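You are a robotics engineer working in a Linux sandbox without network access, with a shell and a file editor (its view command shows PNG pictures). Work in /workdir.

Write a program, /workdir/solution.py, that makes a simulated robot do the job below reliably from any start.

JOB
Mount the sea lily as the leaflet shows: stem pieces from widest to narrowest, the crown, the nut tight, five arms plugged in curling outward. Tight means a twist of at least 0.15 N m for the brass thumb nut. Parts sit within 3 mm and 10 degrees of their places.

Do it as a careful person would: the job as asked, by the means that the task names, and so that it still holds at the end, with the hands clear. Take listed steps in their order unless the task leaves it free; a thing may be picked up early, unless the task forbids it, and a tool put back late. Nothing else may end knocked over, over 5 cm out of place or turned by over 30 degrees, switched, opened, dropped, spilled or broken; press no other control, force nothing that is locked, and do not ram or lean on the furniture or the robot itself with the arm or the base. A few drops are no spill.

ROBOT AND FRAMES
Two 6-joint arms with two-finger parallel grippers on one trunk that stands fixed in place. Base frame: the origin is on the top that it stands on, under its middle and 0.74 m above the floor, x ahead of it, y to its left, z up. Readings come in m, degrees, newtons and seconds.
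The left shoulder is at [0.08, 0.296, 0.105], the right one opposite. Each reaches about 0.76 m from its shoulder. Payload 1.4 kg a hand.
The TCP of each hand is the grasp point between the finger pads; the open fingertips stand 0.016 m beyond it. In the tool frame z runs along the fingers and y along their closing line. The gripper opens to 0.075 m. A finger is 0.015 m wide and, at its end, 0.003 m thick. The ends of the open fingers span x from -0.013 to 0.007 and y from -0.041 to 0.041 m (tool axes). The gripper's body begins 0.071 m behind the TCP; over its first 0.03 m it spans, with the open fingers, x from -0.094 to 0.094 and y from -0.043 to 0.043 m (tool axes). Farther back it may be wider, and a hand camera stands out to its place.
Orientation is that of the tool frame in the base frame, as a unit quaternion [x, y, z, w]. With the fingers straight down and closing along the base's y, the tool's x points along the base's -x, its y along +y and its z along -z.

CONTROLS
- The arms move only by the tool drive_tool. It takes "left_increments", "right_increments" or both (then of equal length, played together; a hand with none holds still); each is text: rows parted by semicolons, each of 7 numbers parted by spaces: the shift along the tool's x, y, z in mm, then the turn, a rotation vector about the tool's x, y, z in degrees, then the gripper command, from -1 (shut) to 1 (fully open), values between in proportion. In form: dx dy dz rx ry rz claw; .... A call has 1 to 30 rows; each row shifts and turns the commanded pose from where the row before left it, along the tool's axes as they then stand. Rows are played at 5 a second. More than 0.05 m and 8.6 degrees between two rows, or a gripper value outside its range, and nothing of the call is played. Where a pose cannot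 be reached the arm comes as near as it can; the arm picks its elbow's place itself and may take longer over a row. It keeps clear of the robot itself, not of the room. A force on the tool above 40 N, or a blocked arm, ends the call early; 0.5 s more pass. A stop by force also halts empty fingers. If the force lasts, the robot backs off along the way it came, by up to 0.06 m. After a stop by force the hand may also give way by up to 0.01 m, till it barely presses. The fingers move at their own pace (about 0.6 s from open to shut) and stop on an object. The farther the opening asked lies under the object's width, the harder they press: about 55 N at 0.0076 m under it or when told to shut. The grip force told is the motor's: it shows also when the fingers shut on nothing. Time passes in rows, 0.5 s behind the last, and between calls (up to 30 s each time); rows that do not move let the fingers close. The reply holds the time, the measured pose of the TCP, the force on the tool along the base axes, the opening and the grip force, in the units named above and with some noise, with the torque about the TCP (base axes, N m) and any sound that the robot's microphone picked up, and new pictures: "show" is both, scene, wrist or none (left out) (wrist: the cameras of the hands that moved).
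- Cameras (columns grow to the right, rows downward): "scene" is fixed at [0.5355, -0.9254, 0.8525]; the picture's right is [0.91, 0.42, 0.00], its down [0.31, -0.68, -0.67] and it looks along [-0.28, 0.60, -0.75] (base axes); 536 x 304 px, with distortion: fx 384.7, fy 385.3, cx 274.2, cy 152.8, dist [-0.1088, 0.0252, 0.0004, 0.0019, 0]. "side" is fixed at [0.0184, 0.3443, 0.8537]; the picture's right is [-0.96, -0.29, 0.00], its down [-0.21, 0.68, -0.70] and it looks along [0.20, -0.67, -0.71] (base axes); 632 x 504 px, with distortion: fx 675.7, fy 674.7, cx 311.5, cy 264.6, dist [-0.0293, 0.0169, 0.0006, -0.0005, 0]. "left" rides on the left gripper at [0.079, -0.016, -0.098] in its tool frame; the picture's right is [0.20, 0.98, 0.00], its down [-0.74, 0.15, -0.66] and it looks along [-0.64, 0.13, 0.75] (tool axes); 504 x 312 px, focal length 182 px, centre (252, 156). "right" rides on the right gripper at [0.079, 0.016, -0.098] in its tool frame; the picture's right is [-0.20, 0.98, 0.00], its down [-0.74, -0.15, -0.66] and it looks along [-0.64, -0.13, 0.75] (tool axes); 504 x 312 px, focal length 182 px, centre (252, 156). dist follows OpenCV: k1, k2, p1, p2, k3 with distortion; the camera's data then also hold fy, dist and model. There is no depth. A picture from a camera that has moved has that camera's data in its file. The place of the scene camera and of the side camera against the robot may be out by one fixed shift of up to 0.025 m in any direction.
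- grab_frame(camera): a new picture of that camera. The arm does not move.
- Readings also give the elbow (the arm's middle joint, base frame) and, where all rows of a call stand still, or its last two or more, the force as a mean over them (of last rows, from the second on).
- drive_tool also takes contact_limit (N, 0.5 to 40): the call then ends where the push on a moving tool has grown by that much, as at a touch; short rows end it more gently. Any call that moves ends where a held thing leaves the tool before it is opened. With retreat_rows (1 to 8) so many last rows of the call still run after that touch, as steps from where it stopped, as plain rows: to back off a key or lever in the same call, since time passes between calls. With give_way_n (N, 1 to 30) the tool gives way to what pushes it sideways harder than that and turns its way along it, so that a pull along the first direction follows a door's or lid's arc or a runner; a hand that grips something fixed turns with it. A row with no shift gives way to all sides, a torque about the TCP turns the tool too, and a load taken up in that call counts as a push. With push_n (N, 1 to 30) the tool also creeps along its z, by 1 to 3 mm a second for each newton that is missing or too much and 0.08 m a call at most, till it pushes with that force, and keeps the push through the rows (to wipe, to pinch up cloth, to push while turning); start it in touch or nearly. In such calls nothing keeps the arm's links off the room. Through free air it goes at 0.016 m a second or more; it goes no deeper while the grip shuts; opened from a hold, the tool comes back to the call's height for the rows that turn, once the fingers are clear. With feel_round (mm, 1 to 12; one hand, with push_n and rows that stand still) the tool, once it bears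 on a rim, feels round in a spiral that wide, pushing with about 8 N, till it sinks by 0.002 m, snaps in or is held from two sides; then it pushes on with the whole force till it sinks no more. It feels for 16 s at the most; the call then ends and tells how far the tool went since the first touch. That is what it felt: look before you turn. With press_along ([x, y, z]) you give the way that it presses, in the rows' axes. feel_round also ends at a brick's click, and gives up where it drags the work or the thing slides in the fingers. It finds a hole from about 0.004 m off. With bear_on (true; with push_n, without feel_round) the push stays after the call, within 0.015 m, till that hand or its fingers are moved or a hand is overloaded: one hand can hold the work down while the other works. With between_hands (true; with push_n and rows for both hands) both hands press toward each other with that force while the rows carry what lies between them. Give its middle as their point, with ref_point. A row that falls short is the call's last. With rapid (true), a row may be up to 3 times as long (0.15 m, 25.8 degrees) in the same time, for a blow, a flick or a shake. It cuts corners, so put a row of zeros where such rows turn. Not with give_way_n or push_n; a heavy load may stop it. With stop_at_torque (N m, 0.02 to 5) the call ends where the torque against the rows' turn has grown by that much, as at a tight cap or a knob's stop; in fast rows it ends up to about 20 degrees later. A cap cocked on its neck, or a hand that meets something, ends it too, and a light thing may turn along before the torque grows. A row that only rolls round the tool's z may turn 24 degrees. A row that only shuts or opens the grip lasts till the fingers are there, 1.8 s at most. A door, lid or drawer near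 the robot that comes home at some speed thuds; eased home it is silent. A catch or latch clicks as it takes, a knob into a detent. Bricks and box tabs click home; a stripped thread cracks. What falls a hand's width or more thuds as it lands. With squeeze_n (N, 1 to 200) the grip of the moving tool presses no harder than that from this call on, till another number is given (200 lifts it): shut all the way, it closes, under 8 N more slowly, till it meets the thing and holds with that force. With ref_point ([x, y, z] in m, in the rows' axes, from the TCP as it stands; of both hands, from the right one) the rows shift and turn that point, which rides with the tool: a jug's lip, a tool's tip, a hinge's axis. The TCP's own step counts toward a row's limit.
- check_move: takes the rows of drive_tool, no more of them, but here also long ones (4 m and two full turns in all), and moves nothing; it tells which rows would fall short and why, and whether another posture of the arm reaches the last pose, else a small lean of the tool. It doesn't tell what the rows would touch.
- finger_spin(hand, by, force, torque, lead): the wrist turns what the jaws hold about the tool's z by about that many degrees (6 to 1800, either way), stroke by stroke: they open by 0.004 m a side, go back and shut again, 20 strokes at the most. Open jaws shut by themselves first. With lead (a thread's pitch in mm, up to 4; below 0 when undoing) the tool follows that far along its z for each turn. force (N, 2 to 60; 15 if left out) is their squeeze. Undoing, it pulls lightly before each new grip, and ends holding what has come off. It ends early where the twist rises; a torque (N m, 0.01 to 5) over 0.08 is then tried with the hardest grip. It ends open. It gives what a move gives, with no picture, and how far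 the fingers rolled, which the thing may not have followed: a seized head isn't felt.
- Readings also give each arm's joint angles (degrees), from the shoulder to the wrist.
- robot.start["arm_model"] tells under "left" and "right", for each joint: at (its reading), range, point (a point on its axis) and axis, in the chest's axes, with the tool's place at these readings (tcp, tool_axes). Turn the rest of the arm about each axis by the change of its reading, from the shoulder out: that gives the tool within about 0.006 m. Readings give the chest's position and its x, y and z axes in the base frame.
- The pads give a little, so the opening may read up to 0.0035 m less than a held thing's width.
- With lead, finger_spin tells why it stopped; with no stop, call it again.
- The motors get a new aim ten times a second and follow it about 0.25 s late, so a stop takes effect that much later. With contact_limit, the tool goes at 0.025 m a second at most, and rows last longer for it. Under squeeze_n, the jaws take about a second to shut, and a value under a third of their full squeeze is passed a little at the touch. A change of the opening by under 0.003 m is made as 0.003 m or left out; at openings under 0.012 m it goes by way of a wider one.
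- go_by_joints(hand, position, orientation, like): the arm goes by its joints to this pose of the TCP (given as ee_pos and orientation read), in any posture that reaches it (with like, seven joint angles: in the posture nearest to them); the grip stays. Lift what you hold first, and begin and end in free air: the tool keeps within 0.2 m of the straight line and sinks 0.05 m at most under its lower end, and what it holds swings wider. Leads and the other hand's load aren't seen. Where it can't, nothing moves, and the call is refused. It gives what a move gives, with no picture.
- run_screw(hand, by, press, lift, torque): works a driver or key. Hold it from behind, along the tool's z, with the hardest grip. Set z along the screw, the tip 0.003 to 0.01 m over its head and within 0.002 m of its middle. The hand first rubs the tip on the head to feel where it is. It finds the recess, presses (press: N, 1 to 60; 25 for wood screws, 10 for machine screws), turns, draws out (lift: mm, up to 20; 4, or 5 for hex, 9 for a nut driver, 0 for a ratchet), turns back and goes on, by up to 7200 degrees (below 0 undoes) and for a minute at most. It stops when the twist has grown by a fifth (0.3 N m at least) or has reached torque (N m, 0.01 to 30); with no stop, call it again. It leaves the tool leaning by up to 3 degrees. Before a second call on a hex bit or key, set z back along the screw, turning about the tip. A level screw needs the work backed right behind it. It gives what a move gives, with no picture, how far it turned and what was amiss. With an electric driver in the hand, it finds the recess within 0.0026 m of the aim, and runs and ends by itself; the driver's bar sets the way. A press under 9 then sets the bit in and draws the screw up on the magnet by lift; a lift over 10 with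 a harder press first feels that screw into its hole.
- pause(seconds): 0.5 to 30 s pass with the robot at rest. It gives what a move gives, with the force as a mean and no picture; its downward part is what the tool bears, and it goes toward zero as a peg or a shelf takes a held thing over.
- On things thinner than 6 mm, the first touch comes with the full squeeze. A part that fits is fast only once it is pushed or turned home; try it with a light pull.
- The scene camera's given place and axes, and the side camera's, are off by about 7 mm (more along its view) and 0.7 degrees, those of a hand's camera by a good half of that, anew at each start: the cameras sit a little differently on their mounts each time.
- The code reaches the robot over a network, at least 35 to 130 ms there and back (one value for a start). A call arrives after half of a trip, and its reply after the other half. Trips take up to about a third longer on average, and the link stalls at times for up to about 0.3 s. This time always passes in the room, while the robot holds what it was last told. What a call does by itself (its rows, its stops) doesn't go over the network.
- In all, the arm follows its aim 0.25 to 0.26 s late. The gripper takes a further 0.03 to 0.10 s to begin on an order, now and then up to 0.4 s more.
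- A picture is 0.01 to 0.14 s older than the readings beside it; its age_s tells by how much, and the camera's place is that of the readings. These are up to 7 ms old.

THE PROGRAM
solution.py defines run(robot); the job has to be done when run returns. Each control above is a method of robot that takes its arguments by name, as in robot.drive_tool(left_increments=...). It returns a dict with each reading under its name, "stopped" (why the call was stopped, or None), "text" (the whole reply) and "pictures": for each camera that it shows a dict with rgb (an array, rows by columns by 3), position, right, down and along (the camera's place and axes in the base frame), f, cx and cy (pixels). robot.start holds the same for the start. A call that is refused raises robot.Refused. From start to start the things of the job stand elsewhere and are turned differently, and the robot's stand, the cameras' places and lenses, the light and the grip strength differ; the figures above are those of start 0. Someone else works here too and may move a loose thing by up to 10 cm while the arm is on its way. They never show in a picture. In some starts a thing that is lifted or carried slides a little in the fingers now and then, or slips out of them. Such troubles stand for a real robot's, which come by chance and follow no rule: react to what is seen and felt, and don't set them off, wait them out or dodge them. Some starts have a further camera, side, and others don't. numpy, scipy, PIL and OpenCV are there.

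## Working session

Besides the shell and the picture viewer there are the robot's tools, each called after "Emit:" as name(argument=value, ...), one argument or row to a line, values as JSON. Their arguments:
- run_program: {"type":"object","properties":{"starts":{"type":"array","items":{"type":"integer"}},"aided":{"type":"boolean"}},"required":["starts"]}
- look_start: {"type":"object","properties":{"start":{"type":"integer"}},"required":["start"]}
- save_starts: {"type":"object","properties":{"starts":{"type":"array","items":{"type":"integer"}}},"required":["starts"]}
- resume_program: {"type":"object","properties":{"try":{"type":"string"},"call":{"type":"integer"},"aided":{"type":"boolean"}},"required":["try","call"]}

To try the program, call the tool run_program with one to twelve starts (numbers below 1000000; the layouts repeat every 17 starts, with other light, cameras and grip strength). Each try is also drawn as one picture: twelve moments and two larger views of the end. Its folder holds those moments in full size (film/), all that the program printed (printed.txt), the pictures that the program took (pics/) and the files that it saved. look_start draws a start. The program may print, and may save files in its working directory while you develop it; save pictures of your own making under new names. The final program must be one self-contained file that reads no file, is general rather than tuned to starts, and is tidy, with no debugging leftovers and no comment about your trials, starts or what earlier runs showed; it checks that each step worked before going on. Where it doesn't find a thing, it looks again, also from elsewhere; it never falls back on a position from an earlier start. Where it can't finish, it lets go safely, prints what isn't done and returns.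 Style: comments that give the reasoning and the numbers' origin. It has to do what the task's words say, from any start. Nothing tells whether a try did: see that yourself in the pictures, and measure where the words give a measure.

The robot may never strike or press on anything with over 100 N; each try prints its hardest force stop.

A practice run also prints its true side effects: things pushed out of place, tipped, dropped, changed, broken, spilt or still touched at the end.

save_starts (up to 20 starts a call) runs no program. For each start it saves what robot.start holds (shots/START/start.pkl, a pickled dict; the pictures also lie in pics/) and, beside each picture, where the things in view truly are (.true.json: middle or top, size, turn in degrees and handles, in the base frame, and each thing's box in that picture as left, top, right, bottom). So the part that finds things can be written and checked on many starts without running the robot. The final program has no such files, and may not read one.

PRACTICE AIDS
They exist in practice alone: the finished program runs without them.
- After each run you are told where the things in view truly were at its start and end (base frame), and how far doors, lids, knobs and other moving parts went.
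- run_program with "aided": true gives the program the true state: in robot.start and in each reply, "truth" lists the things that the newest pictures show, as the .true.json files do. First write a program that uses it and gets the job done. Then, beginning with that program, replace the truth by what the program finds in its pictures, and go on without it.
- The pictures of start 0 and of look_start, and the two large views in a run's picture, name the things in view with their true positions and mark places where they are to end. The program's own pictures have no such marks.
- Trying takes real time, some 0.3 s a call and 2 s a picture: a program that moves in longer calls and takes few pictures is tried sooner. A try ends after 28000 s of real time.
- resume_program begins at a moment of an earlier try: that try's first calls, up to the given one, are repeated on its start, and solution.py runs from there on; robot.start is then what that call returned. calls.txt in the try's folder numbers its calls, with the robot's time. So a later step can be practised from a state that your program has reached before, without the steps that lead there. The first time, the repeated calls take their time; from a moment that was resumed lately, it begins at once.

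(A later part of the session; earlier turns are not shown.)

```bash
cd /workdir && cat src/h_stack.py
```

```text
    # ---- stem, crown and nut

    @property
    def bias(self):
        """By how much the hand had to miss the rod, as it was seen, to get the pieces on."""
        return np.sum(self.offsets, 0) / (len(self.offsets) + 0.5) + np.zeros(3)

    def wring(self, pose_at, start, end, step=5, **options):
        """Leads the hand through the poses pose_at(start ... end); False if it was stopped."""
        hand = self.hand
        joints = [hand.model.readings_for(pose_at(turn), hand.side, hand.q)
                  for turn in np.linspace(start, end, int(abs(end - start) / step) + 2)[1:]]
        if any(q is None for q in joints):
            raise Trouble('a pose is out of reach')
        return hand.play(hand.rows(hand.arm.chain(q)[0] for q in joints), **options)

    def swing_round(self, middle, by, drift=(0, 0)):
        """Turns the hand about an upright axis, which meanwhile moves by `drift`."""
        start = shifted(self.hand.pose, -np.r_[middle[:2], 0])
        self.wring(lambda share: frame(np.r_[middle[:2] + share * np.array(drift), 0], yawed(share * by)) @ start,
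                   0, 1, 3 / max(abs(by), 3))

    def bring_to_rod(self, name, again):
        """Takes a part over the rod. Returns its bore's lower end (tool frame), the hand's axes and a picture."""
        hand = self.hand
        self.take(name, again)
        up = self.held[:3, 2] * np.sign((hand.pose @ self.held)[2, 2])
        point = self.held[:3, 3] - up * PARTS[name].height / 2
        for _ in range(3):
            axes, before = facing(self.turn_to(self.rod), lean_of(hand.pose)), self.base
            axes = rot(np.cross(axes @ up, UP)) @ axes
            # 14 mm over the rod leave room for a part that has slid down in the fingers.
            view = hand.travel(frame(self.rod + (ROD_TOP + 0.014) * UP - axes @ point, axes), self.blocks(), look=True)
            self.last_seen = self.rod
            base = self.locate(SLAB, before, [view])
            say('at rod', hand.width, (base - before) * 1000)
            if norm(base[:2] - before[:2]) < 0.002 and hand.view is view:
                return point, axes, view
            self.base = base
            say('base moved', base - before)
        raise Trouble('the base does not stay in its place')

    def is_mounted(self, name, view):
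        """Whether this part is the top of the stack."""
        top, view = self.stack_top + PARTS[name].height, view or self.hand.look()
        if name == 'crown':
            return fit_crown(view, self.rod + top * UP, None, range(5))[1] > 0.4
        say('stack', rim_share(view, self.rod + top * UP, PARTS[name].radius))
        return rim_share(view, self.rod + top * UP, PARTS[name].radius) > 0.48

    def mount(self, name, again):
        """Slides a stem piece or the crown on the rod."""
        hand = self.hand
        if again and self.is_mounted(name, self.look_at(self.rod + 0.13 * UP, (0.2, 0.24))):
            return self.mounted.append(name)
        point, axes, view = self.bring_to_rod(name, again)
        start = self.rod + self.bias + (ROD_TOP + 0.009) * UP
        hand.settle(frame(start - axes @ point, axes))
        # The rod's last 13 mm are a thinner thread, so there is a shoulder to get over as well as the tip.
        if not (hand.feed(point, start - 0.009 * UP, 0.007)
                and hand.feed(point, np.r_[(place(hand.pose, point) + start)[:2] / 2, ROD_TOP - 0.0125], 0.006)):
            raise Trouble(f'the {name} does not go on the rod')
        self.offsets.append((place(hand.pose, point) - self.rod) * [1, 1, 0])
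        # The hand follows the part down as far as the rod's tip leaves room under the gripper's body.
        seat = frame(self.rod + self.offsets[-1] + (self.stack_top + 0.001) * UP - axes @ point, axes)
        hand.line(shifted(seat, max(0, ROD_TOP - 0.066 - seat[2, 3]) * UP), step=0.008)
        if name == 'crown':
            # The leaflet has one arm over the slab's long side.
            yaw = fit_crown(view, place(view.tool, point) + TOPS['crown'] * UP, None, range(5))[0][2]
            self.swing_round(self.rod, wrap(np.degrees(self.base[2] - yaw) - 90, 72))
        hand.release(min(0.075, opening_for(name) + 0.01))
        hand.line(frame([*hand.pose[:2, 3], ROD_TOP + 0.025], hand.pose[:3, :3]))
        hand.line(frame(self.rod + (ROD_TOP + 0.025) * UP, axes), look=True)
        view = self.look_at(self.rod + CROWN_TOP * UP, (0.18, 0.21)) if name == 'crown' else hand.view
        if not self.is_mounted(name, view):
            raise Trouble(f'the {name} is not on the stack')
        self.mounted.append(name)

    def feel_for_nut(self):
        """Takes hold of a nut that is already on the thread. Returns as set_nut_on(), or None if there is none."""
        hand, axes = self.hand, facing(self.turn_to(self.rod), self.lean_for_rod('nut'))
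        point, hand.opening = -low_grip(axes, 'nut') * axes[2], 0.04
        grasp = frame(self.rod + self.bias + (ROD_TOP - 0.0055) * UP - axes @ point, axes)
        hand.travel(shifted(grasp, 0.022 * UP), self.blocks())
        hand.line(grasp, 0.008)
        hand.settle(grasp)
        hand.grip(0)
        if abs(hand.width - 2 * PARTS['nut'].radius) < 0.003:
            return point, axes, 0
        hand.grip(0.04)
        hand.line(shifted(grasp, 0.022 * UP))
        return None

    def set_nut_on(self, again):
        """Returns the nut's underside (tool frame), the hand's axes, and how far the nut has slid down in the fingers."""
        hand = self.hand
        point, axes, _ = self.bring_to_rod('nut', again)
        # Over the thread the nut sinks by only 4 mm, so a slide in the fingers has to be felt for first.
        tip = self.rod + self.bias + ROD_TOP * UP
        slid = hand.touch(point, tip + 0.01 * UP + 0.0065 * axes[:, 1], 0.014) - (ROD_TOP - 0.001)
        say('nut touch', slid * 1000)
        slid = slid if slid > 0.002 else 0
        hand.settle(frame(tip + (slid + 0.003) * UP - axes @ point, axes), 0.0005)
        if not hand.feed(point, tip + slid * UP, 0.0035):
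            raise Trouble('the nut does not go on the rod')
        return point, axes, slid

    def screw_nut(self, again):
        """Runs the nut down in strokes about the rod, until the twist has grown by nearly twice the 0.15 N m asked for."""
        hand, z = self.hand, ROD_TOP - 0.0045
        point, axes, slid = again and self.feel_for_nut() or self.set_nut_on(again)

        def at(turn):
            return frame(self.rod + (z + slid) * UP + yawed(turn) @ (self.bias / 2 - axes @ point) + self.bias / 2, yawed(turn) @ axes)

        def now():
            return wrap(bearing(hand.pose[:3, 1]) - bearing(axes[:, 1]))

        swing = next(s for s in range(55, 15, -5) if all(hand.joints_for(at(t), room=3) is not None for t in (s, -s)))
        idle, turned = [], 0
        for stroke in range(70):
            before = now()
            free = self.wring(at, before, -swing, stop_at_torque=0.2)
            turned += before - now()
            z = max(ROD_TOP - 0.0095, z - (before - now()) / 360 * 0.001)
            twist = hand.reply['right_wrist_torque'][2]
            say('stroke', stroke, '%.0f' % turned, hand.width, twist, hand.force)
            if free:
                idle.append(twist)
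            else:
                hand.aim, goal = hand.q, now()
                while goal > -swing and twist - np.median(idle or [0]) < 0.28:
                    goal -= 4
                    hand.line(at(goal), onward=True)
                    twist = hand.reply['right_wrist_torque'][2]
                    say('  more', '%.1f %.1f' % (goal, now()), twist)
                if twist - np.median(idle or [0]) >= 0.28:
                    break
            hand.release(0.034)
            slid = 0
            self.wring(at, now(), swing, step=8)
            hand.settle(at(swing), 0.0007, 2)
            hand.grip(0)
            if abs(hand.width - 2 * PARTS['nut'].radius) > 0.003:
                raise Trouble('the nut has come off the rod')
        else:
            raise Trouble('the nut does not get tight')
        say('nut tight', turned, twist - np.median(idle or [0]))
        hand.release(0.045)
        self.mounted.append('nut')
        hand.line(shifted(hand.pose, 0.012 * UP - 0.03 * heading(self.turn_to(self.rod))))
```

```bash
cd /workdir && cat src/i_arms.py; cat dev/ed.py dev/mk.sh dev/x12.py dev/harness.py
```

```text
    # ---- the holder

    def look_at_holder(self):
        """Seen from the side, both its ends show clearly."""
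        self.hand.opening = 0.075
        view = self.look_at(np.r_[self.holder[:2], 0.02], (0.28, 0.24), (50, 40, 60, 30, 20), (45, 50, 40, 55, 35))
        before = self.holder
        self.locate_holder([view])
        say('holder', (self.holder - before) * 1000)
        if self.holder_home is None and len(self.waiting) == 5:
            self.face_holder([self.hand.view])

    def end_grips(self):
        """Grasps round the holder from its near end, in its own frame."""
        pose = flat_pose(self.holder)
        outward = 180 * (pose[:3, 0] @ (pose[:3, 3] - self.foot) < 0)
        return [frame(along * heading(outward) + 0.019 * UP, facing(outward, lean))
                for along, lean in product((-0.06, -0.085, -0.02, 0.03), (20, 33, 8, 42))]

    def plan_slide(self, goals, wanted):
        """(goal, grasp, the hand's last pose, opening) for the first goal to which the holder can be slid, or None.

        The fingers go round its near end. While an arm stands in the way of that, they take that arm instead:
        the pads then twist its curved stalk, and so the holder, until they are straight behind it.
        """
        hand, start, others = self.hand, flat_pose(self.holder), self.blocks(but=['holder'])
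        swept = np.vstack([others, block(self.rod, SLAB_TOP, 0.088)]) if self.free else others  # the base may yet turn
        outline = np.array([(x, y, 0.02) for x in np.linspace(-0.09, 0.09, 9) for y in (-0.03, 0.04)])

        def room(x):
            return clearance(np.c_[place(flat_pose(x), outline), np.zeros(len(outline))], swept)

        def gets_to(grasp, opening, holes):
            blocks = np.vstack([others] + [part_blocks('arm', self.stand_of(hole)) for hole in holes])
            return (self.clear([grasp, backed(grasp, 0.025)], opening, blocks)
                    and hand.route(hand.joints_for(backed(grasp, 0.025)), self.blocks()) is not None)

        by_end = [(start @ grip, grip, 0.075) for grip in self.end_grips() if gets_to(start @ grip, 0.075, self.waiting)]

        @lru_cache(None)
        def by_arm(turn):
            hole = self.nearest_hole()
            holds = [(stalk_grasp(self.stand_of(hole), -turn, lean),
                      inverse(start) @ stalk_grasp(self.stand_of(hole), 0, lean), ARM_OPENING) for lean in (42, 50)]
            return [hold for hold in holds if gets_to(hold[0], ARM_OPENING, set(self.waiting) - {hole})]

        # The obstacles are drawn too large, so as little room as the holder has had will do.
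        need = min(0.013, room(self.holder), room(self.holder if self.waiting else self.holder_home)) - 0.001
        for goal in goals:
            if min(map(room, np.linspace(self.holder, goal, 5))) < need or not wanted(goal):
                continue
            for grasp, grip, opening in by_end + (by_arm(round(np.degrees(goal[2] - self.holder[2]))) if self.waiting else []):
                end = flat_pose(goal) @ grip
                way = [stepped(grasp, gap(grasp, end) * share) for share in (0.25, 0.5, 0.75)]
                if self.clear([end, backed(end, 0.025), *way], opening, others):
                    return goal, grasp, end, opening
        return None

    def slide_holder(self, goals, wanted=lambda goal: True):
        """Slides the holder over the table to the first of the goals that will do. False if none will."""
        hand, plan = self.hand, self.plan_slide(goals, wanted)
        if plan is None:
            return False
        goal, grasp, end, hand.opening = plan
        say('drag', self.holder, goal, hand.opening, lean_of(grasp))
        hand.travel(backed(grasp, 0.025), self.blocks())
        hand.line(grasp, 0.008)
        hand.settle(grasp, 0.001)
        hand.grip(0)
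        if hand.width < plan[-1] - 0.02 or hand.width < 0.004:
            raise Trouble('the fingers did not get the holder')
        self.holder_home = self.holder if self.holder_home is None else self.holder_home
        hand.line(shifted(end, 0.001 * UP), 0.005)
        hand.settle(end, 0.002)
        say('dragged', hand.width, hand.force)
        self.holder = np.array(goal)
        hand.release(plan[-1])
        hand.line(backed(hand.pose, 0.025))
        self.look_at_holder()
        return True

    def draw_holder_near(self):
        """Brings the arms that are left, or at least the next one, to where the hand gets straight behind them.

        There the forearm has to pass the lily with all its arms, also to take the empty holder back.
        """
        moves = product(np.arange(-0.2, 0.01, 0.02), np.arange(-0.12, 0.05, 0.02), np.radians(np.arange(-60, 11, 10)))
        goals = [self.holder + move for move in sorted(moves, key=lambda m: norm(np.multiply(m, [1, 1.5, 0.15])))]
        blocks = np.vstack([self.blocks(but=['holder']), block(self.rod, 0.25, 0.06, foot=0.22)])

        def handy(goal, holes):
            grasps = (flat_pose(goal) @ grip for grip in self.end_grips()[:8])
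            return (all(self.holder_lean(self.stand_of(hole, goal), blocks, 8) for hole in holes)
                    and any(self.clear([grasp, backed(grasp)], 0.075, blocks, 0.01, 8) for grasp in grasps))

        return any(self.slide_holder(goals, lambda goal: handy(goal, holes))
                   for holes in ([max(self.waiting), min(self.waiting)], [self.nearest_hole()]))

    def return_holder(self, again):
        """Slides it back as near as the lily lets the forearm, if need be in stages with a new hold for each."""
        def off(x):
            return astray(x, self.holder_home)

        def one_hold_serves(*places):
            return any(self.clear([flat_pose(x) @ grip for x in places], 0.075, blocks, 0.008) for grip in self.end_grips())

        if self.holder_home is None:
            return
        self.look_at_holder()
        blocks = self.blocks(but=['holder'])
        shifts = [np.zeros(3), *(out * heading(turn) for out in (0.02, 0.032, 0.041) for turn in range(0, 360, 30))]
        near = sorted((self.holder_home + shift + np.radians(turn) * UP
                       for shift in shifts for turn in (0, -12, 12, -19, 19, -24, 24)), key=off)
        for _ in range(4):
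            goals = [goal for goal in near if off(goal) < off(self.holder) - 0.1]
            halves = ((np.r_[(goal + self.holder)[:2] / 2, goal[2]], goal) for goal in goals if off(self.holder) > 1.2)
            stages = (half for half, goal in halves if one_hold_serves(goal, half))
            if off(self.holder) < 0.5 or not self.slide_holder(chain(goals, stages)) or off(self.holder) < 0.9:
                break
        if off(self.holder) > 0.97:
            raise Trouble('the holder is not back in its place')

    # ---- the arms

    def holder_lean(self, stand, blocks, room=3):
        """A lean with which the hand gets straight behind an arm that stands in the holder, or None.

        From any other side the pads would twist the curved stalk, and the holder with it.
        """
        for lean in (42, 47, 37):
            grasp = stalk_grasp(stand, 0, lean)
            if self.clear([grasp, backed(grasp), shifted(grasp, 0.035 * UP)], ARM_OPENING, blocks, room=room):
                return lean
        return None

    def nearest_hole(self):
        return min(self.waiting, key=lambda hole: norm(self.stand_of(hole)[:3, 3] - self.foot))

    def next_arm(self):
        """The nearest arm in the holder, and the lean to grasp it with."""
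        for _ in range(4):
            lean = self.holder_lean(self.stand_of(self.nearest_hole()), self.blocks(but=['holder']))
            if lean is not None:
                return self.nearest_hole(), lean
            if not self.draw_holder_near():
                break
        raise Trouble('an arm is out of reach')

    def take_arm(self, hole, lean, again):
        """Draws an arm out of the holder. False if the holder has been moved."""
        hand, before = self.hand, self.holder
        hand.opening, self.last_seen = ARM_OPENING, self.stand_of(hole)[:3, 3]
        view = hand.travel(backed(stalk_grasp(self.stand_of(hole), 0, lean)), self.blocks(), look=True)
        self.locate_holder([view])
        say('near holder', (self.holder - before) * 1000)
        if norm((self.holder - before) * [1, 1, 0.1]) > 0.006 or hand.view is not view:
            return False
        grasp = stalk_grasp(self.stand_of(hole), 0, lean)
        hand.line(grasp, 0.008)
        hand.settle(grasp, 0.0006)
        hand.grip(0, look=True)
        say('grip arm', hole, lean, hand.width, (inverse(hand.pose) @ self.stand_of(hole))[:3, 3] * 1000)
        if not 0.004 < hand.width < 0.009:
            if again and hand.width < 0.002:
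                self.waiting.remove(hole)
            raise Trouble('the fingers did not get the arm')
        # So far out, the hand's height is off by up to 2 mm, which this flat view would double into the distance.
        share, holder = fit_shape([hand.view], HOLDER, np.r_[self.holder, 0])
        holder = holder if share > 0.5 else np.r_[self.holder, 0]
        self.holder = holder[:3]
        stand, first = self.stand_of(hole, holder), hand.pose
        self.carry('arm', stand, stalk_grasp(stand, 0, lean))
        self.waiting.remove(hole)
        # A leaning peg wedges in its hole and takes the holder along, so the arm is first set straight.
        straight = stand @ frame(-PEG / 2 * UP, rot([0, -ARM_LEAN, 0])) @ frame(PEG / 2 * UP) @ inverse(stand) @ first
        hand.line(straight)
        hand.line(shifted(straight, 0.019 * UP), 0.003, onward=True, shake=0.5, look=True)
        share, after = fit_shape([hand.view], HOLDER, holder)
        say('lifted', share, (after - holder) * 1000, holder[3] * 1000, truth(self, 'holder'))
        if share < 0.5 or after[3] > holder[3] + 0.004:
            hand.line(shifted(straight, 0.002 * UP), 0.003, onward=True, shake=0.5)
            if hand.pose[2, 3] < straight[2, 3] + 0.005:
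                hand.release(ARM_OPENING)
                self.waiting.append(hole)
                raise Trouble('the holder came up with the arm')
        hand.line(shifted(straight, 0.035 * UP), 0.01, onward=True)
        return True

    @property
    def free(self):
        return [k for k in range(5) if k not in self.plugged]

    def shown(self, sockets, eye):
        """Those of the sockets that neither the nut nor another arm hides."""
        def hiding(k):
            nut = [*self.crown[:2], CROWN_TOP + 0.006, 0.0115]
            return np.vstack([nut] + [part_balls('arm', self.socket_of(other)) for other in self.plugged if other != k])

        return [k for k in sockets if self.crown is None or in_sight(self.socket_of(k)[:3, 3], eye, hiding(k), 0.0025)]

    def look_at_sockets(self, sockets, twists=(0, 15, -15, 30, -30, 45, -45, 60, -60)):
        """A picture that shows at least one of them, or None."""
        return self.look_at(self.rod + CROWN_TOP * UP, (0.18, 0.21, 0.24), twists, (42, 50, 58),
                            liked=lambda eye: self.shown(sockets, eye))

    def look_at_crown(self, turned=0.0):
        """Finds base and crown anew, after the hand has swung round by `turned` with a plugged arm.

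        The crown's turn shows in its free sockets; if all are hidden, it stays as reckoned.
        """
        before = self.base
        if not len(self.hand.load):
            self.hand.opening = ARM_OPENING
        view = self.look_at(self.rod + 0.07 * UP, (0.3, 0.33, 0.26), (0, -20, 20, -40, 40), (42, 50, 58))
        self.base = self.locate(SLAB, before, [view])
        say('base', (self.base - before) * [1000, 1000, 57.3], truth(self, 'base'))
        along = wrap(np.degrees(self.base[2] - before[2]))
        if turned < -25:
            self.base_turns = along < turned / 2
        if self.crown is not None:
            by = along if self.base_turns or not turned else turned + min(PLAY, -turned / 3)
            self.crown = np.r_[self.base[:2], self.crown[2] + np.radians(by)]
        for twists in ((0, 15, -15, 30, -30, 45, -45, 60, -60), (45, 30, 60), (-45, -30, -60)):
            view = self.look_at_sockets(self.free, twists)
            if view is not None and self.shown(self.free, view.eye):
                yaw = None if self.crown is None else self.crown[2]
                crown, share = fit_crown(view, self.rod + CROWN_TOP * UP, yaw, self.shown(self.free, view.eye))
                say('crown', self.shown(self.free, view.eye), (crown[:2] - self.base[:2]) * 1000, np.degrees(crown[2]), None if self.crown is None else np.degrees(crown[2] - self.crown[2]), share, truth(self, 'crown'))
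                if share > 0.6 and norm(crown[:2] - self.base[:2]) < 0.005:
                    self.crown = crown
                    return self.check_sockets(view)
        if self.crown is None:
            raise Trouble('could not make out the sockets of the crown')

    def check_sockets(self, view):
        """An arm has not stayed in if its socket shows as a hole, less than half as bright as the top on both sides."""
        for k in self.shown(self.unchecked, view.eye):
            spots = place(self.socket_of(k), np.array([(0, 0, 0), (0.0015, 0, 0), (0, 0.0048, 0), (0, -0.0048, 0)]))
            shade = pale(view.colours(spots))
            say('socket', k, shade[:2].mean() / shade[2:].min())
            self.unchecked.remove(k)
            if shade[:2].mean() < 0.45 * shade[2:].min():
                say('ARM GONE', k)
                self.plugged.remove(k)

    def check_arms(self, again):
        for _ in range(3):
            view = self.look_at_sockets(self.unchecked)
            if view is not None:
                self.check_sockets(view)

    def socket_for(self, held, margin=0.001):
        """The free socket in which an arm that is held so can be plugged best, or None."""
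        poses = {k: self.socket_of(k) @ inverse(held) for k in self.free}
        for k, pose in sorted(poses.items(), key=lambda item: abs(self.twist_of(item[1]) - 12)):
            if self.clear([pose, shifted(pose, 0.03 * UP), self.way_out(pose)], ARM_OPENING, self.blocks(), margin):
                return k
        return None

    @staticmethod
    def way_out(pose):
        return shifted(pose, 0.03 * UP - 0.03 * pose[:3, 2])

    def turn_wanted(self, last=False):
        """By how much the crown is still to be turned. That is always clockwise, which cannot undo the nut.

        Under the nut the crown may turn by itself or take the base along; then the base has to come
        full circle. Else the crown ends as the leaflet has it.
        """
        base = np.degrees(self.base[2] - self.base_home[2])
        crown = np.degrees(self.crown[2] - self.base[2]) + 90
        if self.free and not last:
            return -360
        if not -18 < wrap(base) < 10:
            return -(base % 360) - PLAY
        return 0 if self.base_turns or abs(wrap(crown, 72)) < 7 else -(crown % 72) - 3

    def turn_possible(self, pose, most):
        """How far the hand can swing clockwise round the rod from this pose."""
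        axis, blocks, by = frame(self.rod), self.blocks(but=range(5)), 0
        while by > most:
            then = axis @ frame([0, 0, 0], yawed(max(by - 4, most))) @ inverse(axis) @ pose
            if self.twist_of(then) < -44 or not self.clear([then, self.way_out(then)], ARM_OPENING, blocks):
                break
            by = max(by - 4, most)
        return by

    def turn_and_leave(self, most):
        """Turns the crown by the plugged arm that the hand holds, and lets go."""
        hand = self.hand
        by, first = self.turn_possible(hand.pose, most), hand.pose
        if by < -3:
            # A base that turns along creeps by a few millimetres each time, so it is led back.
            back = (self.base_home - self.base)[:2]
            self.swing_round(self.crown, by, np.clip(back, by / 8000, -by / 8000) * (self.base_turns and norm(back) < 0.04))
        turned = wrap(bearing(hand.pose[:3, 1]) - bearing(first[:3, 1]))
        say('turned', by, turned, hand.force, hand.reply['right_wrist_torque'])
        hand.release(ARM_OPENING)
        hand.line(self.way_out(hand.pose), 0.008)
        self.look_at_crown(turned)

    def turn_crown(self, most=-360):
        """Takes hold of a plugged arm to turn the crown on."""
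        hand, best = self.hand, (-3, None, None)
        for swing, k, lean in product((0, 180), self.plugged, (42, 52)):
            grasp = stalk_grasp(self.socket_of(k), swing, lean)
            way = [stepped(grasp, share * gap(grasp, self.way_out(grasp))) for share in np.linspace(0, 1, 6)]
            if self.clear(way, ARM_OPENING, self.blocks(), 0.001):
                best = min(best, (self.turn_possible(grasp, most), k, grasp), key=lambda b: b[0])
            if best[0] <= max(-30, most):
                break
        _, k, grasp = best
        if grasp is None:
            raise Trouble('found no hold to turn the crown by')
        hand.opening = ARM_OPENING
        hand.travel(self.way_out(grasp), self.blocks())
        hand.line(grasp, 0.008)
        hand.settle(grasp, 0.001)
        hand.grip(0)
        say('regrip', k, hand.width)
        if hand.width < 0.004:
            raise Trouble('the fingers did not get the arm')
        self.turn_and_leave(most)

    def bring_to_socket(self):
        """Takes the held arm over a free socket. Returns its number and its frame as it shows from there."""
        self.last_seen = self.rod
        for _ in range(3):
            k, top = self.socket_for(self.held, -0.002), np.r_[self.crown[:2], CROWN_TOP]
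            if k is None:
                break
            hover = shifted(self.socket_of(k) @ inverse(self.held), (PEG + 0.025) * UP)
            middle = fit_rim(self.hand.travel(hover, self.blocks(), look=True), top)
            if middle is not None:
                # This flat view counts for less than the earlier one. In both, the blurred edges show a little too far out.
                return k, shifted(self.socket_of(k) @ frame([-0.0007, -0.0002, 0]), (middle - top) * [0.35, 0.35, 1])
            say('no rim')
            self.look_at_crown()
        raise Trouble('no free socket is within reach')

    def plug(self):
        hand, (k, socket) = self.hand, self.bring_to_socket()
        tip, mouth, axes = place(self.held, -PEG * UP), socket[:3, 3], (socket @ inverse(self.held))[:3, :3]
        # A touch beside the socket tells whether the arm has slid down in the fingers.
        beside = 0.007 * socket[:3, 1] * (1 if (k + 1) % 5 in self.free else -1)
        hand.line(frame(mouth + beside + 0.012 * UP - axes @ tip, axes), 0.008)
        slid = hand.touch(tip, mouth + beside + 0.01 * UP, 0.016) - mouth[2]
        say('over crown', hand.width, self.twist_of(hand.pose), 'slid', slid * 1000)
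        tip = tip - slid * axes[2]
        hand.settle(frame(mouth + 0.003 * UP - axes @ tip, axes), 0.0006)
        if not hand.feed(tip, mouth, 0.006):
            raise Trouble('an arm does not go into its socket')
        aim = hand.model.tool(hand.aim, hand.side)
        home = shifted(aim, (mouth[2] - PEG - 0.006 - place(aim, tip)[2]) * UP)
        hand.line(home, 0.002, onward=True, shake=0.6)
        depth = mouth[2] - place(hand.pose, tip)[2]
        say('in', (place(hand.pose, tip) - mouth) * 1000, hand.force)
        hand.line(shifted(home, 0.005 * UP), onward=True)
        if not PEG - 0.003 < depth < PEG + 0.0035:
            raise Trouble('an arm does not sit in its socket')
        self.plugged.append(k)
        self.unchecked.append(k)
        hand.load = NO_LOAD

    def plug_arm(self, again):
        """Brings an arm from the holder to the crown, and turns that on so that the next socket comes within reach."""
        if again or self.crown is None:
            self.look_at_crown()
            if not len(self.hand.load):
                self.look_at_holder()
        for _ in range(12):
            if len(self.hand.load):
                self.plug()
                return self.turn_and_leave(self.turn_wanted())
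            if not self.waiting:
                return
            hole, lean = self.next_arm()
            stand = self.stand_of(hole)
            if self.socket_for(inverse(stalk_grasp(stand, 0, lean)) @ stand) is None:
                self.turn_crown()
            else:
                self.take_arm(hole, lean, again)
        raise Trouble('an arm could not be brought to the crown')

    def plug_fallen_arm(self, again):
        """It is held across its curl and by the very fingertips, which is no hold to turn the crown by."""
        self.look_at_crown()
        if not len(self.hand.load):
            self.take('arm', True)
        self.plug()
        self.turn_and_leave(0)

    def square_up(self, again):
        if again:
            self.look_at_crown()
        for _ in range(12):
            if not self.plugged or not self.turn_wanted(last=True):
                return
            self.turn_crown(self.turn_wanted(last=True))
        raise Trouble('the base is not turned back')

    # ---- the whole job

    def back_off(self, keep):
        """Frees the hand after a step has failed. Unless it is to `keep` what it holds, it sets that down on the table."""
        hand = self.hand
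        with suppress(Trouble):
            if len(hand.load):
                hand.line(shifted(hand.pose, 0.03 * UP), 0.008, shake=0.5)
                goals = (self.spot_for(self.carried, self.held, lean_of(hand.pose) - less) for less in (0, 10, 20))
                if keep:
                    return
                for goal in (goal for goal in goals if goal is not None):
                    return self.put_down(goal)
        with suppress(Trouble):
            self.let_go()

    def let_go(self):
        hand = self.hand
        if hand.width > 0.002:  # fingers that shut on nothing may be between two things, and stay shut
            hand.release(max(hand.width + 0.012, ARM_OPENING))
        if clearance(hand.balls(hand.q), self.blocks()) < 0.012:
            ways = [self.way_out(hand.pose), shifted(hand.pose, 0.03 * UP), backed(hand.pose), shifted(hand.pose, 0.012 * UP)]
            hand.line(next((way for way in ways if hand.joints_for(way, hand.q) is not None), hand.pose), 0.008)
        hand.robot.pause(seconds=3)  # what has fallen may still roll

    def attempt(self, step, *what, tries=4):
        """Does a step, if need be several times over. False if it fails each time."""
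        for count in range(tries):
            try:
                step(*what, count > 0)
                return True
            except Exception as trouble:  # also a fit that breaks down on a poor picture
                self.troubles.append(str(trouble))
                say('TROUBLE', trouble if isinstance(trouble, Trouble) else _tb.format_exc()[-500:])
                save(self, 'trouble%d' % (len(self.hand.robot.log) - 1))
            self.back_off(keep=self.carried == 'arm' and count < tries - 1)
        return False

    def park(self, again):
        self.hand.travel(self.polar(*SURVEY[6 if again else 0]), self.blocks())

    def build(self):
        if (self.attempt(self.survey, tries=2) and all(self.attempt(self.mount, name) for name in list(PARTS)[:-1])
                and self.attempt(self.screw_nut)):
            save(self, 'tight')
            self.finish()
        self.attempt(self.park)

    def finish(self):
        """Plugs the arms in, and puts base and holder back as they were."""
        self.base_home = self.base if self.base_home is None else self.base_home
        for _ in range(2):
            for _ in range(8):
                fallen = len(self.free) > len(self.waiting)
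                if not (fallen and self.attempt(self.plug_fallen_arm, tries=2) or self.waiting and self.attempt(self.plug_arm)):
                    break
                save(self, 'arm%d' % len(self.plugged))
            count = len(self.plugged)
            self.attempt(self.square_up)
            self.attempt(self.check_arms)
            if len(self.plugged) == count:
                break
        self.attempt(self.return_holder)
        say('DONE', self.unchecked, np.degrees(wrap(self.base[2] - self.base_home[2], 2 * np.pi)), wrap(np.degrees(self.crown[2] - self.base[2]) + 90, 72))

    def undone(self):
        missing = [f'the {name} is not mounted' for name in PARTS if name not in self.mounted]
        if self.free:
            missing.append(f'{len(self.free)} of the arms are not plugged in')
        for name, x, home in (('base', self.base, self.base_home), ('holder', self.holder, self.holder_home)):
            if home is not None and astray(x, home) > 1:
                missing.append(f'the {name} is not back in its place')
        return missing


def run(robot):
    job = Job(robot)
    job.build()
    if job.undone():
        print('Not done: ' + '; '.join(job.undone()) + '. Troubles: ' + '; '.join(dict.fromkeys(job.troubles)) + '.')
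    else:
        print('The sea lily is mounted.')
import glob
def edit(*pairs):
    """each pair is applied in whichever source file holds it"""
    F={p:open(p).read() for p in sorted(glob.glob('/workdir/src/[a-z]_*.py'))}
    for a,b in (p for p in pairs if not isinstance(p,str)):
        key=a[0] if isinstance(a,tuple) else a
        hit=[p for p in F if key in F[p]];assert len(hit)==1,(key,hit)
        s=F[hit[0]]
        if isinstance(a,tuple): a=s[s.index(a[0]):s.index(a[1],s.index(a[0])+1) if a[1] else None]
        assert s.count(a)==1,(a,s.count(a))
        F[hit[0]]=s.replace(a,b)
    for p in F: open(p,'w').write(F[p])
#!/bin/bash
cd /workdir; cat src/[a-y]_*.py $1 dev/harness.py > solution.py; python3 -c "import ast;ast.parse(open('solution.py').read())"
_QUIET=('tap','stroke','grip','down','saved','at rod','mounted','more','near holder','over crown','turned','in','grip arm','crown','plan','stack','lifted','base','holder','nut touch','nut tight','curl','socket','regrip','drag','dragged')

import pickle as _pk, traceback as _tb
np.set_printoptions(precision=2,suppress=True,linewidth=220)
def _slim(r,i):
    r=dict(r);P={}
    for c,p in r.get('pictures',{}).items():
        cv2.imwrite(f'img_{i}_{c}.png',np.asarray(p['rgb'])[...,::-1]);P[c]={a:b for a,b in p.items() if a!='rgb'}
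    r['pictures']=P
    return r
class _Log:
    def __init__(s,robot): s.r=robot;s.start=robot.start;s.Refused=robot.Refused;s.log=[('start',{},dict(robot.start))];s.t=0
    def __getattr__(s,n):
        f=getattr(s.r,n)
        def g(**k):
            r=f(**k);s.log.append((n,k,_slim(r,len(s.log))));s.t=r.get('time',s.t)
            ex=[l for l in r['text'].split('\n') if not l.startswith(('stops so far','left_','right_','time','chest','right joints allow','left joints allow','every row'))]
            if ex and n!='check_move': say('   >>',n,{a:b for a,b in k.items() if 'incre' not in a},*[e.replace("right hand out of reach, approached as far as the arm can","OOR").replace("; the commanded pose is now the measured one","")[:130] for e in ex])
            return r
        return g
_L=None
_QUIET=globals().get("_QUIET",())
def say(*a):
    if _QUIET and str(a[0]).strip() in _QUIET:
        open("more.txt","a").write(" ".join(map(str,("[%d]"%(len(_L.log)-1),*a)))+"\n");return
    print('[%d %.0f]'%(len(_L.log)-1,_L.t),*[('%.4g'%x if isinstance(x,float) else x) for x in a])
_run=run
def run(robot):
    global _L
    _L=_Log(robot)
    try: _run(_L)
    except Exception: print(" | ".join(l.strip() for l in _tb.format_exc().split("\n") if "File" in l or (l and l[0]!=" "))[-420:])
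    finally:
        if 'REPLAY' not in globals(): _pk.dump(_L.log,open('log.pkl','wb'))

def save(job,tag):
    r=job.hand.robot;job.hand.robot=None
    _pk.dump(_flat(job),open(f'state_{tag}.pkl','wb'));job.hand.robot=r;job.views=[]
    say('saved',tag)
def _flat(o):
    n=type(o).__name__
    if n=='View':
        d=dict(o.__dict__);d['matches']={};d['features']=None;d['rgb']=d['rgb'].astype(np.uint8);return ('@','View',d)
    if n in('Job','Hand','Model','Kinematics'): return ('@',n,{k:_flat(v) for k,v in o.__dict__.items()})
    if type(o) is list: return [_flat(v) for v in o]
    return o
def _unflat(o):
    if type(o) is tuple and len(o)==3 and isinstance(o[0],str) and o[0]=='@':
        c=globals()[o[1]];x=c.__new__(c);x.__dict__={k:_unflat(v) for k,v in o[2].items()}
        if o[1]=='View': x.rgb=x.rgb.astype(np.float32)
        return x
    if type(o) is list: return [_unflat(v) for v in o]
    return o
def restore(robot,run,tag):
    job=_unflat(_pk.load(open(f'/workdir/runs/{run}/state_{tag}.pkl','rb')));job.hand.robot=robot
    job.__dict__.setdefault('unchecked',[]);job.__dict__.setdefault('troubles',[])
    return job
def truth(job,name):
    return [(t['centre'],t['yaw'],t['tilt']) for t in job.hand.reply.get('truth') or [] if name in t['name']]
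```

```bash
cd /workdir && cat src/c_find.py src/d_t_parts.py; cat dev/off.py; ls runs | tail -12
```

```text
# ---------------------------------------------------------------- finding things
# Sizes are in m and were measured from the hand camera's pictures.

TOPS = {'stem': 0.020, 'crown': 0.030, 'nut': 0.012}
BORE_RADIUS, SOCKET_OUT, CROWN_RADIUS = 0.0034, 0.02125, 0.0292


def pale(rgb):
    """Bright on ivory, brass and wood; at most half of that on the red top and the grey slab."""
    return np.maximum(rgb[..., 1] - 0.75 * rgb[..., 2], 1)


def circle(middle, radius, angles):
    """Points of a level circle and the way it runs there."""
    angles = np.asarray(angles, float)
    return middle + radius * heading(angles), heading(angles + 90)


def polygon(corners, count, margin=0.12):
    """Points on the sides of a polygon and the way it runs there."""
    sides = np.roll(corners, -1, 0) - corners
    share = np.linspace(margin, 1 - margin, count)[:, None, None]
    return (corners + share * sides).reshape(-1, 3), np.tile(sides / norm(sides)[:, None], (count, 1))


def across(view, image, points, directions, steps):
    """Which way is left of an outline in the picture, and the image so many pixels that way."""
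    at = view.pixels(points)
    along = view.pixels(points + 1e-4 * directions) - at
    left = np.c_[along[:, 1], -along[:, 0]] / norm(along)[:, None]
    return left, sample(image, at[:, None] + steps[:, None] * left[:, None])


def fit_edges(edges, start, spread, reaches=(3, 1.5, 1.2)):
    """Moves a model's numbers until its outlines lie on the pictures' edges.

    edges(x) lists (view, image, points, directions, sign); with a sign, the image has to get
    brighter (1) or darker (-1) toward the left of the outline. Returns the numbers, their
    standard errors and, for each point, whether an edge lies there.
    """
    x, spread = np.array(start, float), np.array(spread, float)

    def pixels(numbers):
        return np.vstack([view.pixels(points) for view, _, points, _, _ in edges(numbers)])

    for reach in reaches:
        steps = np.arange(-reach - 1, reach + 1.01, 0.25)
        normals, slopes = [], []
        for view, image, points, directions, sign in edges(x):
            left, profiles = across(view, image, points, directions, steps)
            change = 4 * gaussian_filter1d(profiles, 2, 1, 1)
            normals.append(left)
            slopes.append((sign * change.mean(2) if sign else norm(change))[:, 3:-3] * view.sees(points, False)[:, None])
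        normals, slopes, steps = np.vstack(normals), np.vstack(slopes), steps[3:-3]
        rows, peak = np.arange(len(slopes)), np.clip(slopes.argmax(1), 1, len(steps) - 2)
        a, b, c = (slopes[rows, peak + k] for k in (-1, 0, 1))
        found = (b > 2) & (b >= a) & (b >= c)
        offset = steps[peak] + 0.25 * np.clip(0.5 * (a - c) / np.minimum(a + c - 2 * b, -1e-9), -1, 1)
        here = pixels(x)
        jac = np.array([((pixels(x + 1e-5 * e) - here) * normals).sum(1) for e in np.eye(len(x))]).T / 1e-5
        step = np.zeros(len(x))
        for turn in range(8):
            weight = found / (1 + ((offset - jac @ step) / max(0.35, reach * 0.6 ** turn)) ** 2) ** 2 / 0.3 ** 2
            hess = jac.T @ (jac * weight[:, None]) + np.diag(spread ** -2)
            step = np.linalg.solve(hess, jac.T @ (weight * offset) + (start - x) / spread ** 2)
        x = x + step
    return x, np.sqrt(np.diag(np.linalg.inv(hess))), found & (np.abs(offset - jac @ step) < 0.7)


def hole_middle(view, guess, radius=BORE_RADIUS):
    """The middle of a dark round hole in a level face, as the centre of its darkness."""
    image, middle = pale(view.rgb), np.array(guess, float)
    for _ in range(4):
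        grid = level_grid(middle, 0.006, 0.0003, middle[2])
        out, shade = norm(grid - middle), view.colours(grid, image)[..., 0]
        face = np.median(shade[(out > radius + 0.0015) & (out < radius + 0.0026)])
        dark = np.clip((0.85 - shade / face) / 0.25, 0, 1) * (out < radius + 0.0013)
        if dark.sum() < 30:
            return None
        middle = (grid * dark[..., None]).sum((0, 1)) / dark.sum()
    return middle


Disc = namedtuple('Disc', 'kind top radius view')


def find_discs(view):
    """The stem pieces, crown and nut that stand on the table in this picture.

    Seen from above, each is a pale disc round a dark bore. Its far rim stands clear against the
    table and gives the radius; the near rim blends into its own side.
    """
    z, step = TOPS['stem'], 0.001
    image, height = pale(view.rgb), view.eye[2] - z
    reach = min(0.34, 2.0 * height)
    grid = level_grid(view.eye + 0.4 * reach * heading(bearing(view.pose[:3, 2])), reach, step, z)
    shade = np.log(np.maximum(cv2.GaussianBlur(view.colours(grid, image)[..., 0], (0, 0), 0.8), 1))
    ring = (np.abs(np.hypot(*np.mgrid[-7:8, -7:8]) - 6) < 0.5).astype(np.uint8)
    depth = cv2.GaussianBlur(cv2.erode(shade, ring) - shade, (0, 0), 1)
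    peaks = (depth > 0.12) & (depth == cv2.dilate(depth, np.ones((7, 7)))) & view.sees(grid, False)
    discs, radii = [], np.arange(0.0055, 0.036, 0.00025)
    for guess in grid[peaks & (norm((grid - view.eye)[..., :2]) < reach)]:
        middle = hole_middle(view, guess)
        if middle is None:
            continue
        spokes = heading(bearing(middle - view.eye) + np.linspace(-100, 100, 25))
        profiles = view.colours(middle + radii[:, None] * spokes[:, None], image)[..., 0]
        face = np.median(profiles[:, 1:6])
        rough = np.median(radii[(profiles < 0.68 * face).argmax(1)])
        fall = gaussian_filter1d(profiles, 3, 1, 1) * (np.abs(radii - rough) < 0.003)
        rims = radii[fall.argmin(1)]
        radius = np.median(rims)
        beyond = middle + (radius + 0.004) * spokes
        outside = view.colours(beyond)
        true_rim = ((np.abs(rims - radius) < 0.0007 + 0.04 * radius) & (pale(outside) < 0.66 * face)
                    & (outside[:, 0] > 1.12 * outside[:, 1]) & view.sees(beyond, False))
        if not 0.007 < radius < 0.034 or true_rim.mean() < 0.6:
            continue
        colour, table = np.median(view.colours(middle + 0.0065 * spokes), 0), np.median(outside[true_rim], 0)
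        brassy = colour[1] / (colour[2] + 1) > 1.5 * table[1] / (table[2] + 1)
        kind = 'crown' if radius > 0.024 else 'nut' if brassy else 'stem'
        top = view.slide(middle, TOPS[kind])
        discs.append(Disc(kind, top, rims[true_rim].mean() * (view.eye[2] - top[2]) / height, view))
    return discs


def group_discs(discs, within):
    """Sightings sorted into one list for each thing, the nearest sighting first."""
    groups = []
    for disc in sorted(discs, key=lambda d: norm(d.top - d.view.eye)):
        for group in groups:
            if group[0].kind == disc.kind and norm(group[0].top - disc.top) < within:
                group.append(disc)
                break
        else:
            groups.append([disc])
    return groups


def level_marks(views):
    """The parts' bores, whose heights are known, as marks for calibrate()."""
    groups = group_discs([d for view in views for d in find_discs(view)], 0.018)
    return [(group[0].top[2], [(views.index(d.view), d.view.pixels(d.top)) for d in group])
            for group in groups if len({d.view for d in group}) == len(group) > 1]


def socket_outlines(x, z, sockets):
    """Sockets of a crown at (x, y, yaw): 6.4 by 4.5 mm, 21.25 mm from its middle."""
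    corners = np.array([(-3.2, -2.25, 0), (3.2, -2.25, 0), (3.2, 2.25, 0), (-3.2, 2.25, 0)]) / 1000 + [SOCKET_OUT, 0, 0]
    sides = [polygon(place(frame([x[0], x[1], z], rot(UP * x[2]) @ yawed(72 * k)), corners), 4, 0.22) for k in sockets]
    return np.vstack([points for points, _ in sides]), np.vstack([directions for _, directions in sides])


def fit_rim(view, top):
    """The middle of the crown's top, in all three directions, from the far half of its rim; or None."""
    angles = bearing(top - view.eye) + np.arange(-100, 101, 5)
    x, _, good = fit_edges(lambda x: [(view, view.rgb, *circle(x, CROWN_RADIUS, angles), 0)], top, [0.003] * 3, (4, 2, 1.2))
    return x if good.mean() > 0.42 and norm(x - top) < 0.005 else None


def fit_crown(view, top, yaw, free):
    """(x, y, yaw of socket 0) of a crown whose top is near `top`, and the share of the free sockets' edges found."""
    image, round_it = pale(view.rgb), np.arange(0, 360, 10)

    def rim(x):
        return view, view.rgb, *circle(np.r_[x[:2], top[2]], CROWN_RADIUS, round_it), 0

    middle = np.r_[fit_edges(lambda x: [rim(x)], top[:2], [0.002] * 2, (4, 2, 1.2))[0], top[2]]
    yaws = np.arange(0, 72.0) if yaw is None else np.degrees(yaw) + np.arange(-30.0, 31)
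    spokes = heading(yaws[:, None] + 72 * np.array(free))

    def shade(out, aside=0.0):
        return np.log(np.maximum(view.colours(middle + out * spokes + aside * np.cross(UP, spokes), image)[..., 0], 1))

    dark = np.minimum(shade(SOCKET_OUT, 0.0048), shade(SOCKET_OUT, -0.0048))
    dark = np.clip(dark - (shade(SOCKET_OUT) + shade(SOCKET_OUT + 0.0015)) / 2, -0.1, 1).sum(1)
    x, _, good = fit_edges(lambda x: [(view, image, *socket_outlines(x, top[2], free), 0), rim(x)],
                           [*middle[:2], np.radians(yaws[gaussian_filter1d(dark, 2).argmax()])], [0.001, 0.001, 0.05],
                           (1.5, 1.2, 1.2))
    return x, good[:-len(round_it)].mean()


def rim_share(view, top, radius):
    """How much of the far rim of a stem piece with its top there shows pale against the slab or the table."""
    angles, image = bearing(top - view.eye) + np.r_[-90:-24:5, 25:91:5], 30 * np.log(pale(view.rgb) + 5)
    x, _, good = fit_edges(lambda x: [(view, image, *circle(x, radius, angles), 1)], top, [0.001, 0.001, 0.002], (4, 2, 1.2))
    inner, outer = (pale(view.colours(circle(x, radius + out, angles)[0])) for out in (-0.002, 0.003))
    return (good & (inner > 1.4 * outer)).mean() * (norm(x - top) < 0.0045)

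# ---------------------------------------------------------------- the parts' shapes

Part = namedtuple('Part', 'kind radius height')
PARTS = {name: Part(kind, radius, TOPS[kind]) for name, kind, radius in [
    ('widest stem piece', 'stem', 0.0178), ('wide stem piece', 'stem', 0.0155),
    ('middling stem piece', 'stem', 0.01325), ('narrow stem piece', 'stem', 0.0109),
    ('narrowest stem piece', 'stem', 0.00885), ('crown', 'crown', CROWN_RADIUS), ('nut', 'nut', 0.0113)]}
# An arm as balls (x, y, z, radius) about the top of its peg; it curls toward x.
ARM = np.array([(0, 0, -9, 3), (0, 0, -4, 3), (0, 0, 0, 4.3), (0.45, 0, 10, 4), (1.3, 0, 20, 3.7), (2.4, 0, 30, 3.5),
                (4.1, 0, 40, 3.3), (7.2, 0, 50, 3.1), (12.9, 0, 60, 3), (21.5, 0, 70, 2.7), (33, 0, 78, 2.5),
                (38, 0, 81, 2)]) / 1000
PEG, ARM_LEAN = 0.012, np.radians(2.3)
ARCH = rot([0, np.radians(69), 0])  # brings an arm's two ends level


def rings(name):
    """(z, radius) of a round part's edges. Its frame lies in its middle, with z along its bore."""
    _, radius, height = PARTS[name]
    return [(height / 2, radius)] + ([(-0.0045, 0.0285), (-height / 2, 0.009)] if name == 'crown' else [(-height / 2, radius)])


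def stands(pose):
    return abs(pose[..., 2, 2]) > 0.92


def upright(name, pose):
    """Stem pieces and the nut are alike at both ends."""
    return name != 'arm' and stands(pose) and (pose[2, 2] > 0 or name != 'crown')


def part_balls(name, pose):
    if name == 'arm':
        return np.c_[place(pose, ARM[:, :3]), np.maximum(ARM[:, 3], 0.0045)]  # with its feathers
    return np.array([[*pose[:3, 3], PARTS[name].radius]])


def part_blocks(name, pose):
    if name == 'arm':
        return np.vstack([block(b, b[2] + b[3], b[3], foot=b[2] - b[3]) for b in part_balls(name, pose)])
    _, radius, height = PARTS[name]
    top = pose[2, 3] + height / 2 * abs(pose[2, 2]) + radius * norm(pose[:2, 2])
    return block(pose[:3, 3], top, radius if stands(pose) else np.hypot(radius, height / 2))


def lowest(name, pose):
    if name == 'arm':
        return (place(pose, ARM[:, :3])[:, 2] - ARM[:, 3]).min()
    return pose[2, 3] + min(z * pose[2, 2] - radius * norm(pose[:2, 2]) for z, radius in rings(name))


def arches(pose):
    """Whether a loose arm stands on its peg and its tip. Pads that pinch its curved stalk twist it into that pose."""
    return pose[2, :3] @ ARCH[2] > 0.95


def settled(name, pose):
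    """How a part comes to rest on the table that is let go of in this pose."""
    tilt = ARCH if name == 'arm' else rot([0, np.arccos(np.sign(pose[2, 2]) * stands(pose)), 0])
    pose = frame(pose[:3, 3], yawed(bearing(pose[:3, 2])) @ tilt)
    return shifted(pose, -lowest(name, pose) * UP)


def waist(name, pose):
    """Where a loose part is best gripped, and the way that its axis runs there.

    That is the crown's rim, 8 mm under the top of what stands, and the middle of what lies.
    """
    if name == 'arm':
        low, high = place(pose, ARM[[6, 7], :3])
        return (low + high) / 2, high - low
    end = 1 if name == 'crown' else round(pose[2, 2])
    return place(pose, end * (PARTS[name].height / 2 - 0.008) * UP), pose[:3, 2]


def pinched(name, held):
    """How a part lies in the hand once the pads have closed on it: they turn an arm's curl away from the gripper."""
    if name != 'arm' or abs(held[1, 1]) > 0.9:
        return held
    at, along = waist(name, held)
    turns = [frame(at, rot(along / norm(along) * angle)) @ frame(-at) @ held for angle in np.radians(range(0, 360, 5))]
    return max(turns, key=lambda turned: turned[2, 0])


def stalk_grasp(stand, swing, lean):
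    """A grasp on a standing arm, `swing` degrees round from straight behind its curl.

    It is 42 mm up the stalk, so that the camera clears the table and the crown.
    """
    low, high = place(stand, ARM[[6, 7], :3])
    turn = bearing(stand[:3, 0]) - swing
    tip = -np.arctan2(heading(turn + 90) @ (high - low), (high - low)[2])  # lays the pads along the stalk
    axes = rot(heading(turn) * tip) @ facing(turn, lean)
    return frame(0.8 * low + 0.2 * high - 0.005 * axes[:, 2], axes)


def in_sight(point, eye, balls, margin):
    """Whether the line from a point to the eye passes all balls."""
    way = (eye - point) / norm(eye - point)
    along = np.maximum((balls[:, :3] - point) @ way, 0)
    return (norm(balls[:, :3] - point - along[:, None] * way) > balls[:, 3] + margin).all()
import os,glob,pickle,time,sys
os.environ['OMP_NUM_THREADS']='1';os.environ['OPENBLAS_NUM_THREADS']='1'
open('/tmp/all_src.py','w').write(''.join(open(f).read() for f in sorted(glob.glob('/workdir/src/[a-y]_*.py'))));exec(compile(open('/tmp/all_src.py').read(),'/tmp/all_src.py','exec'))
def say(*a): print(*a)
from PIL import Image
np.set_printoptions(precision=2,suppress=True,linewidth=190)
SET=[0,1,2,4,5,6,7,9,10,12,14,16]
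def load(run):
    L=pickle.load(open(f'/workdir/runs/{run}/log.pkl','rb'))
    st=L[0]['reply'];model=Model(st);V=[];q=model.joints(st);side=np.zeros(6)
    for l in L[1:]:
        r=l['reply']
        if 'right_joint angles' not in r: continue
        q2=model.joints(r);side=np.clip(side+(q2-q)/np.radians(0.11),-1,1);q=q2
        if 'right' in r.get('pictures',{}):
            v=View(model,r,side);v.tag=l['tag'];v.truth=r.get('truth');V.append(v)
    return model,V,st
def dump(name,*o):
    pickle.dump(o,open(f'/workdir/dev/{name}.pkl','wb'))
def get(name): return pickle.load(open(f'/workdir/dev/{name}.pkl','rb'))
def show(ims,cols,scale=1,out='/workdir/pics/v.png'):
    ims=[np.clip(i,0,255).astype(np.uint8) for i in ims]
    ims=[cv2.resize(i if i.ndim==3 and i.shape[2]==3 else np.dstack([i]*3),None,fx=scale,fy=scale,interpolation=cv2.INTER_CUBIC if scale>=1 else cv2.INTER_AREA) for i in ims]
    H=max(i.shape[0] for i in ims);W=max(i.shape[1] for i in ims)
    ims=[np.pad(i,((0,H-i.shape[0]),(0,W-i.shape[1]),(0,0))) for i in ims]
    ims+= [ims[0]*0]*(-len(ims)%cols)
    Image.fromarray(np.vstack([np.hstack(ims[i:i+cols]) for i in range(0,len(ims),cols)])).save(out)
def truths(V):
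    T={}
    for v in V[::-1]:
        for t in v.truth or []: T[t['name']]=t
    return T
def gauge(V):
    """rigid map truth frame -> my frame, from the discs"""
    T=truths(V);A=[];B=[]
    for g in group_discs([d for v in V[:15] for d in find_discs(v)],0.012):
        if len(g)<2: continue
        t=min(T.values(),key=lambda t:norm(np.array(t['centre'][:2])-g[0].top[:2]))
        A.append(t['centre'][:2]);B.append(np.mean([d.top[:2] for d in g[:3]],0))
    A=np.array(A);B=np.array(B);a=A-A.mean(0);b=B-B.mean(0)
    ang=np.degrees(np.arctan2((a[:,0]*b[:,1]-a[:,1]*b[:,0]).sum(),(a*b).sum()));R=yawed(ang)
    return frame(np.r_[B.mean(0),0]-R@np.r_[A.mean(0),0],R),ang
_h=open('/workdir/dev/harness.py').read();exec(_h[_h.index('def _flat'):_h.index('def truth(')].replace('_pk','pickle'))
def replay(run,tag='survey',job=None):
    """job at the checkpoint, and per call (index,name,kwargs,reply,q,side,view)"""
    job=job or restore(None,run,tag);m=job.hand.model
    L=pickle.load(open(f'/workdir/runs/{run}/log.pkl','rb'));q=None;side=np.zeros(6);out=[]
    for i,(n,k,r) in enumerate(L):
        if 'right_joint angles' not in r: out.append(None);continue
        for c,p in r.get('pictures',{}).items():
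            if 'rgb' not in p: p['rgb']=cv2.imread(f'/workdir/runs/{run}/img_{i}_{c}.png')[...,::-1].copy()
        q2=m.joints(r)
        if q is not None: side=np.clip(side+(q2-q)/np.radians(0.12),-1,1)
        q=q2
        out.append(dict(i=i,n=n,k=k,r=r,q=q,side=side,pose=m.tool(q,side),v=View(m,r,side) if 'right' in r.get('pictures',{}) else None))
    return job,out
def crop(v,at,h=50,w=None):
    c=v.pixels(np.array(at)) if len(at)==3 else at
    return cv2.getRectSubPix(v.rgb,(2*(w or h),2*h),(float(round(c[0]))-0.5,float(round(c[1]))-0.5))
040_start31
040_start32
041_start2
042_start2
043_start34
043_start37
043_start40
043_start44
043_start45
043_start46
043_start47
043_start49
```

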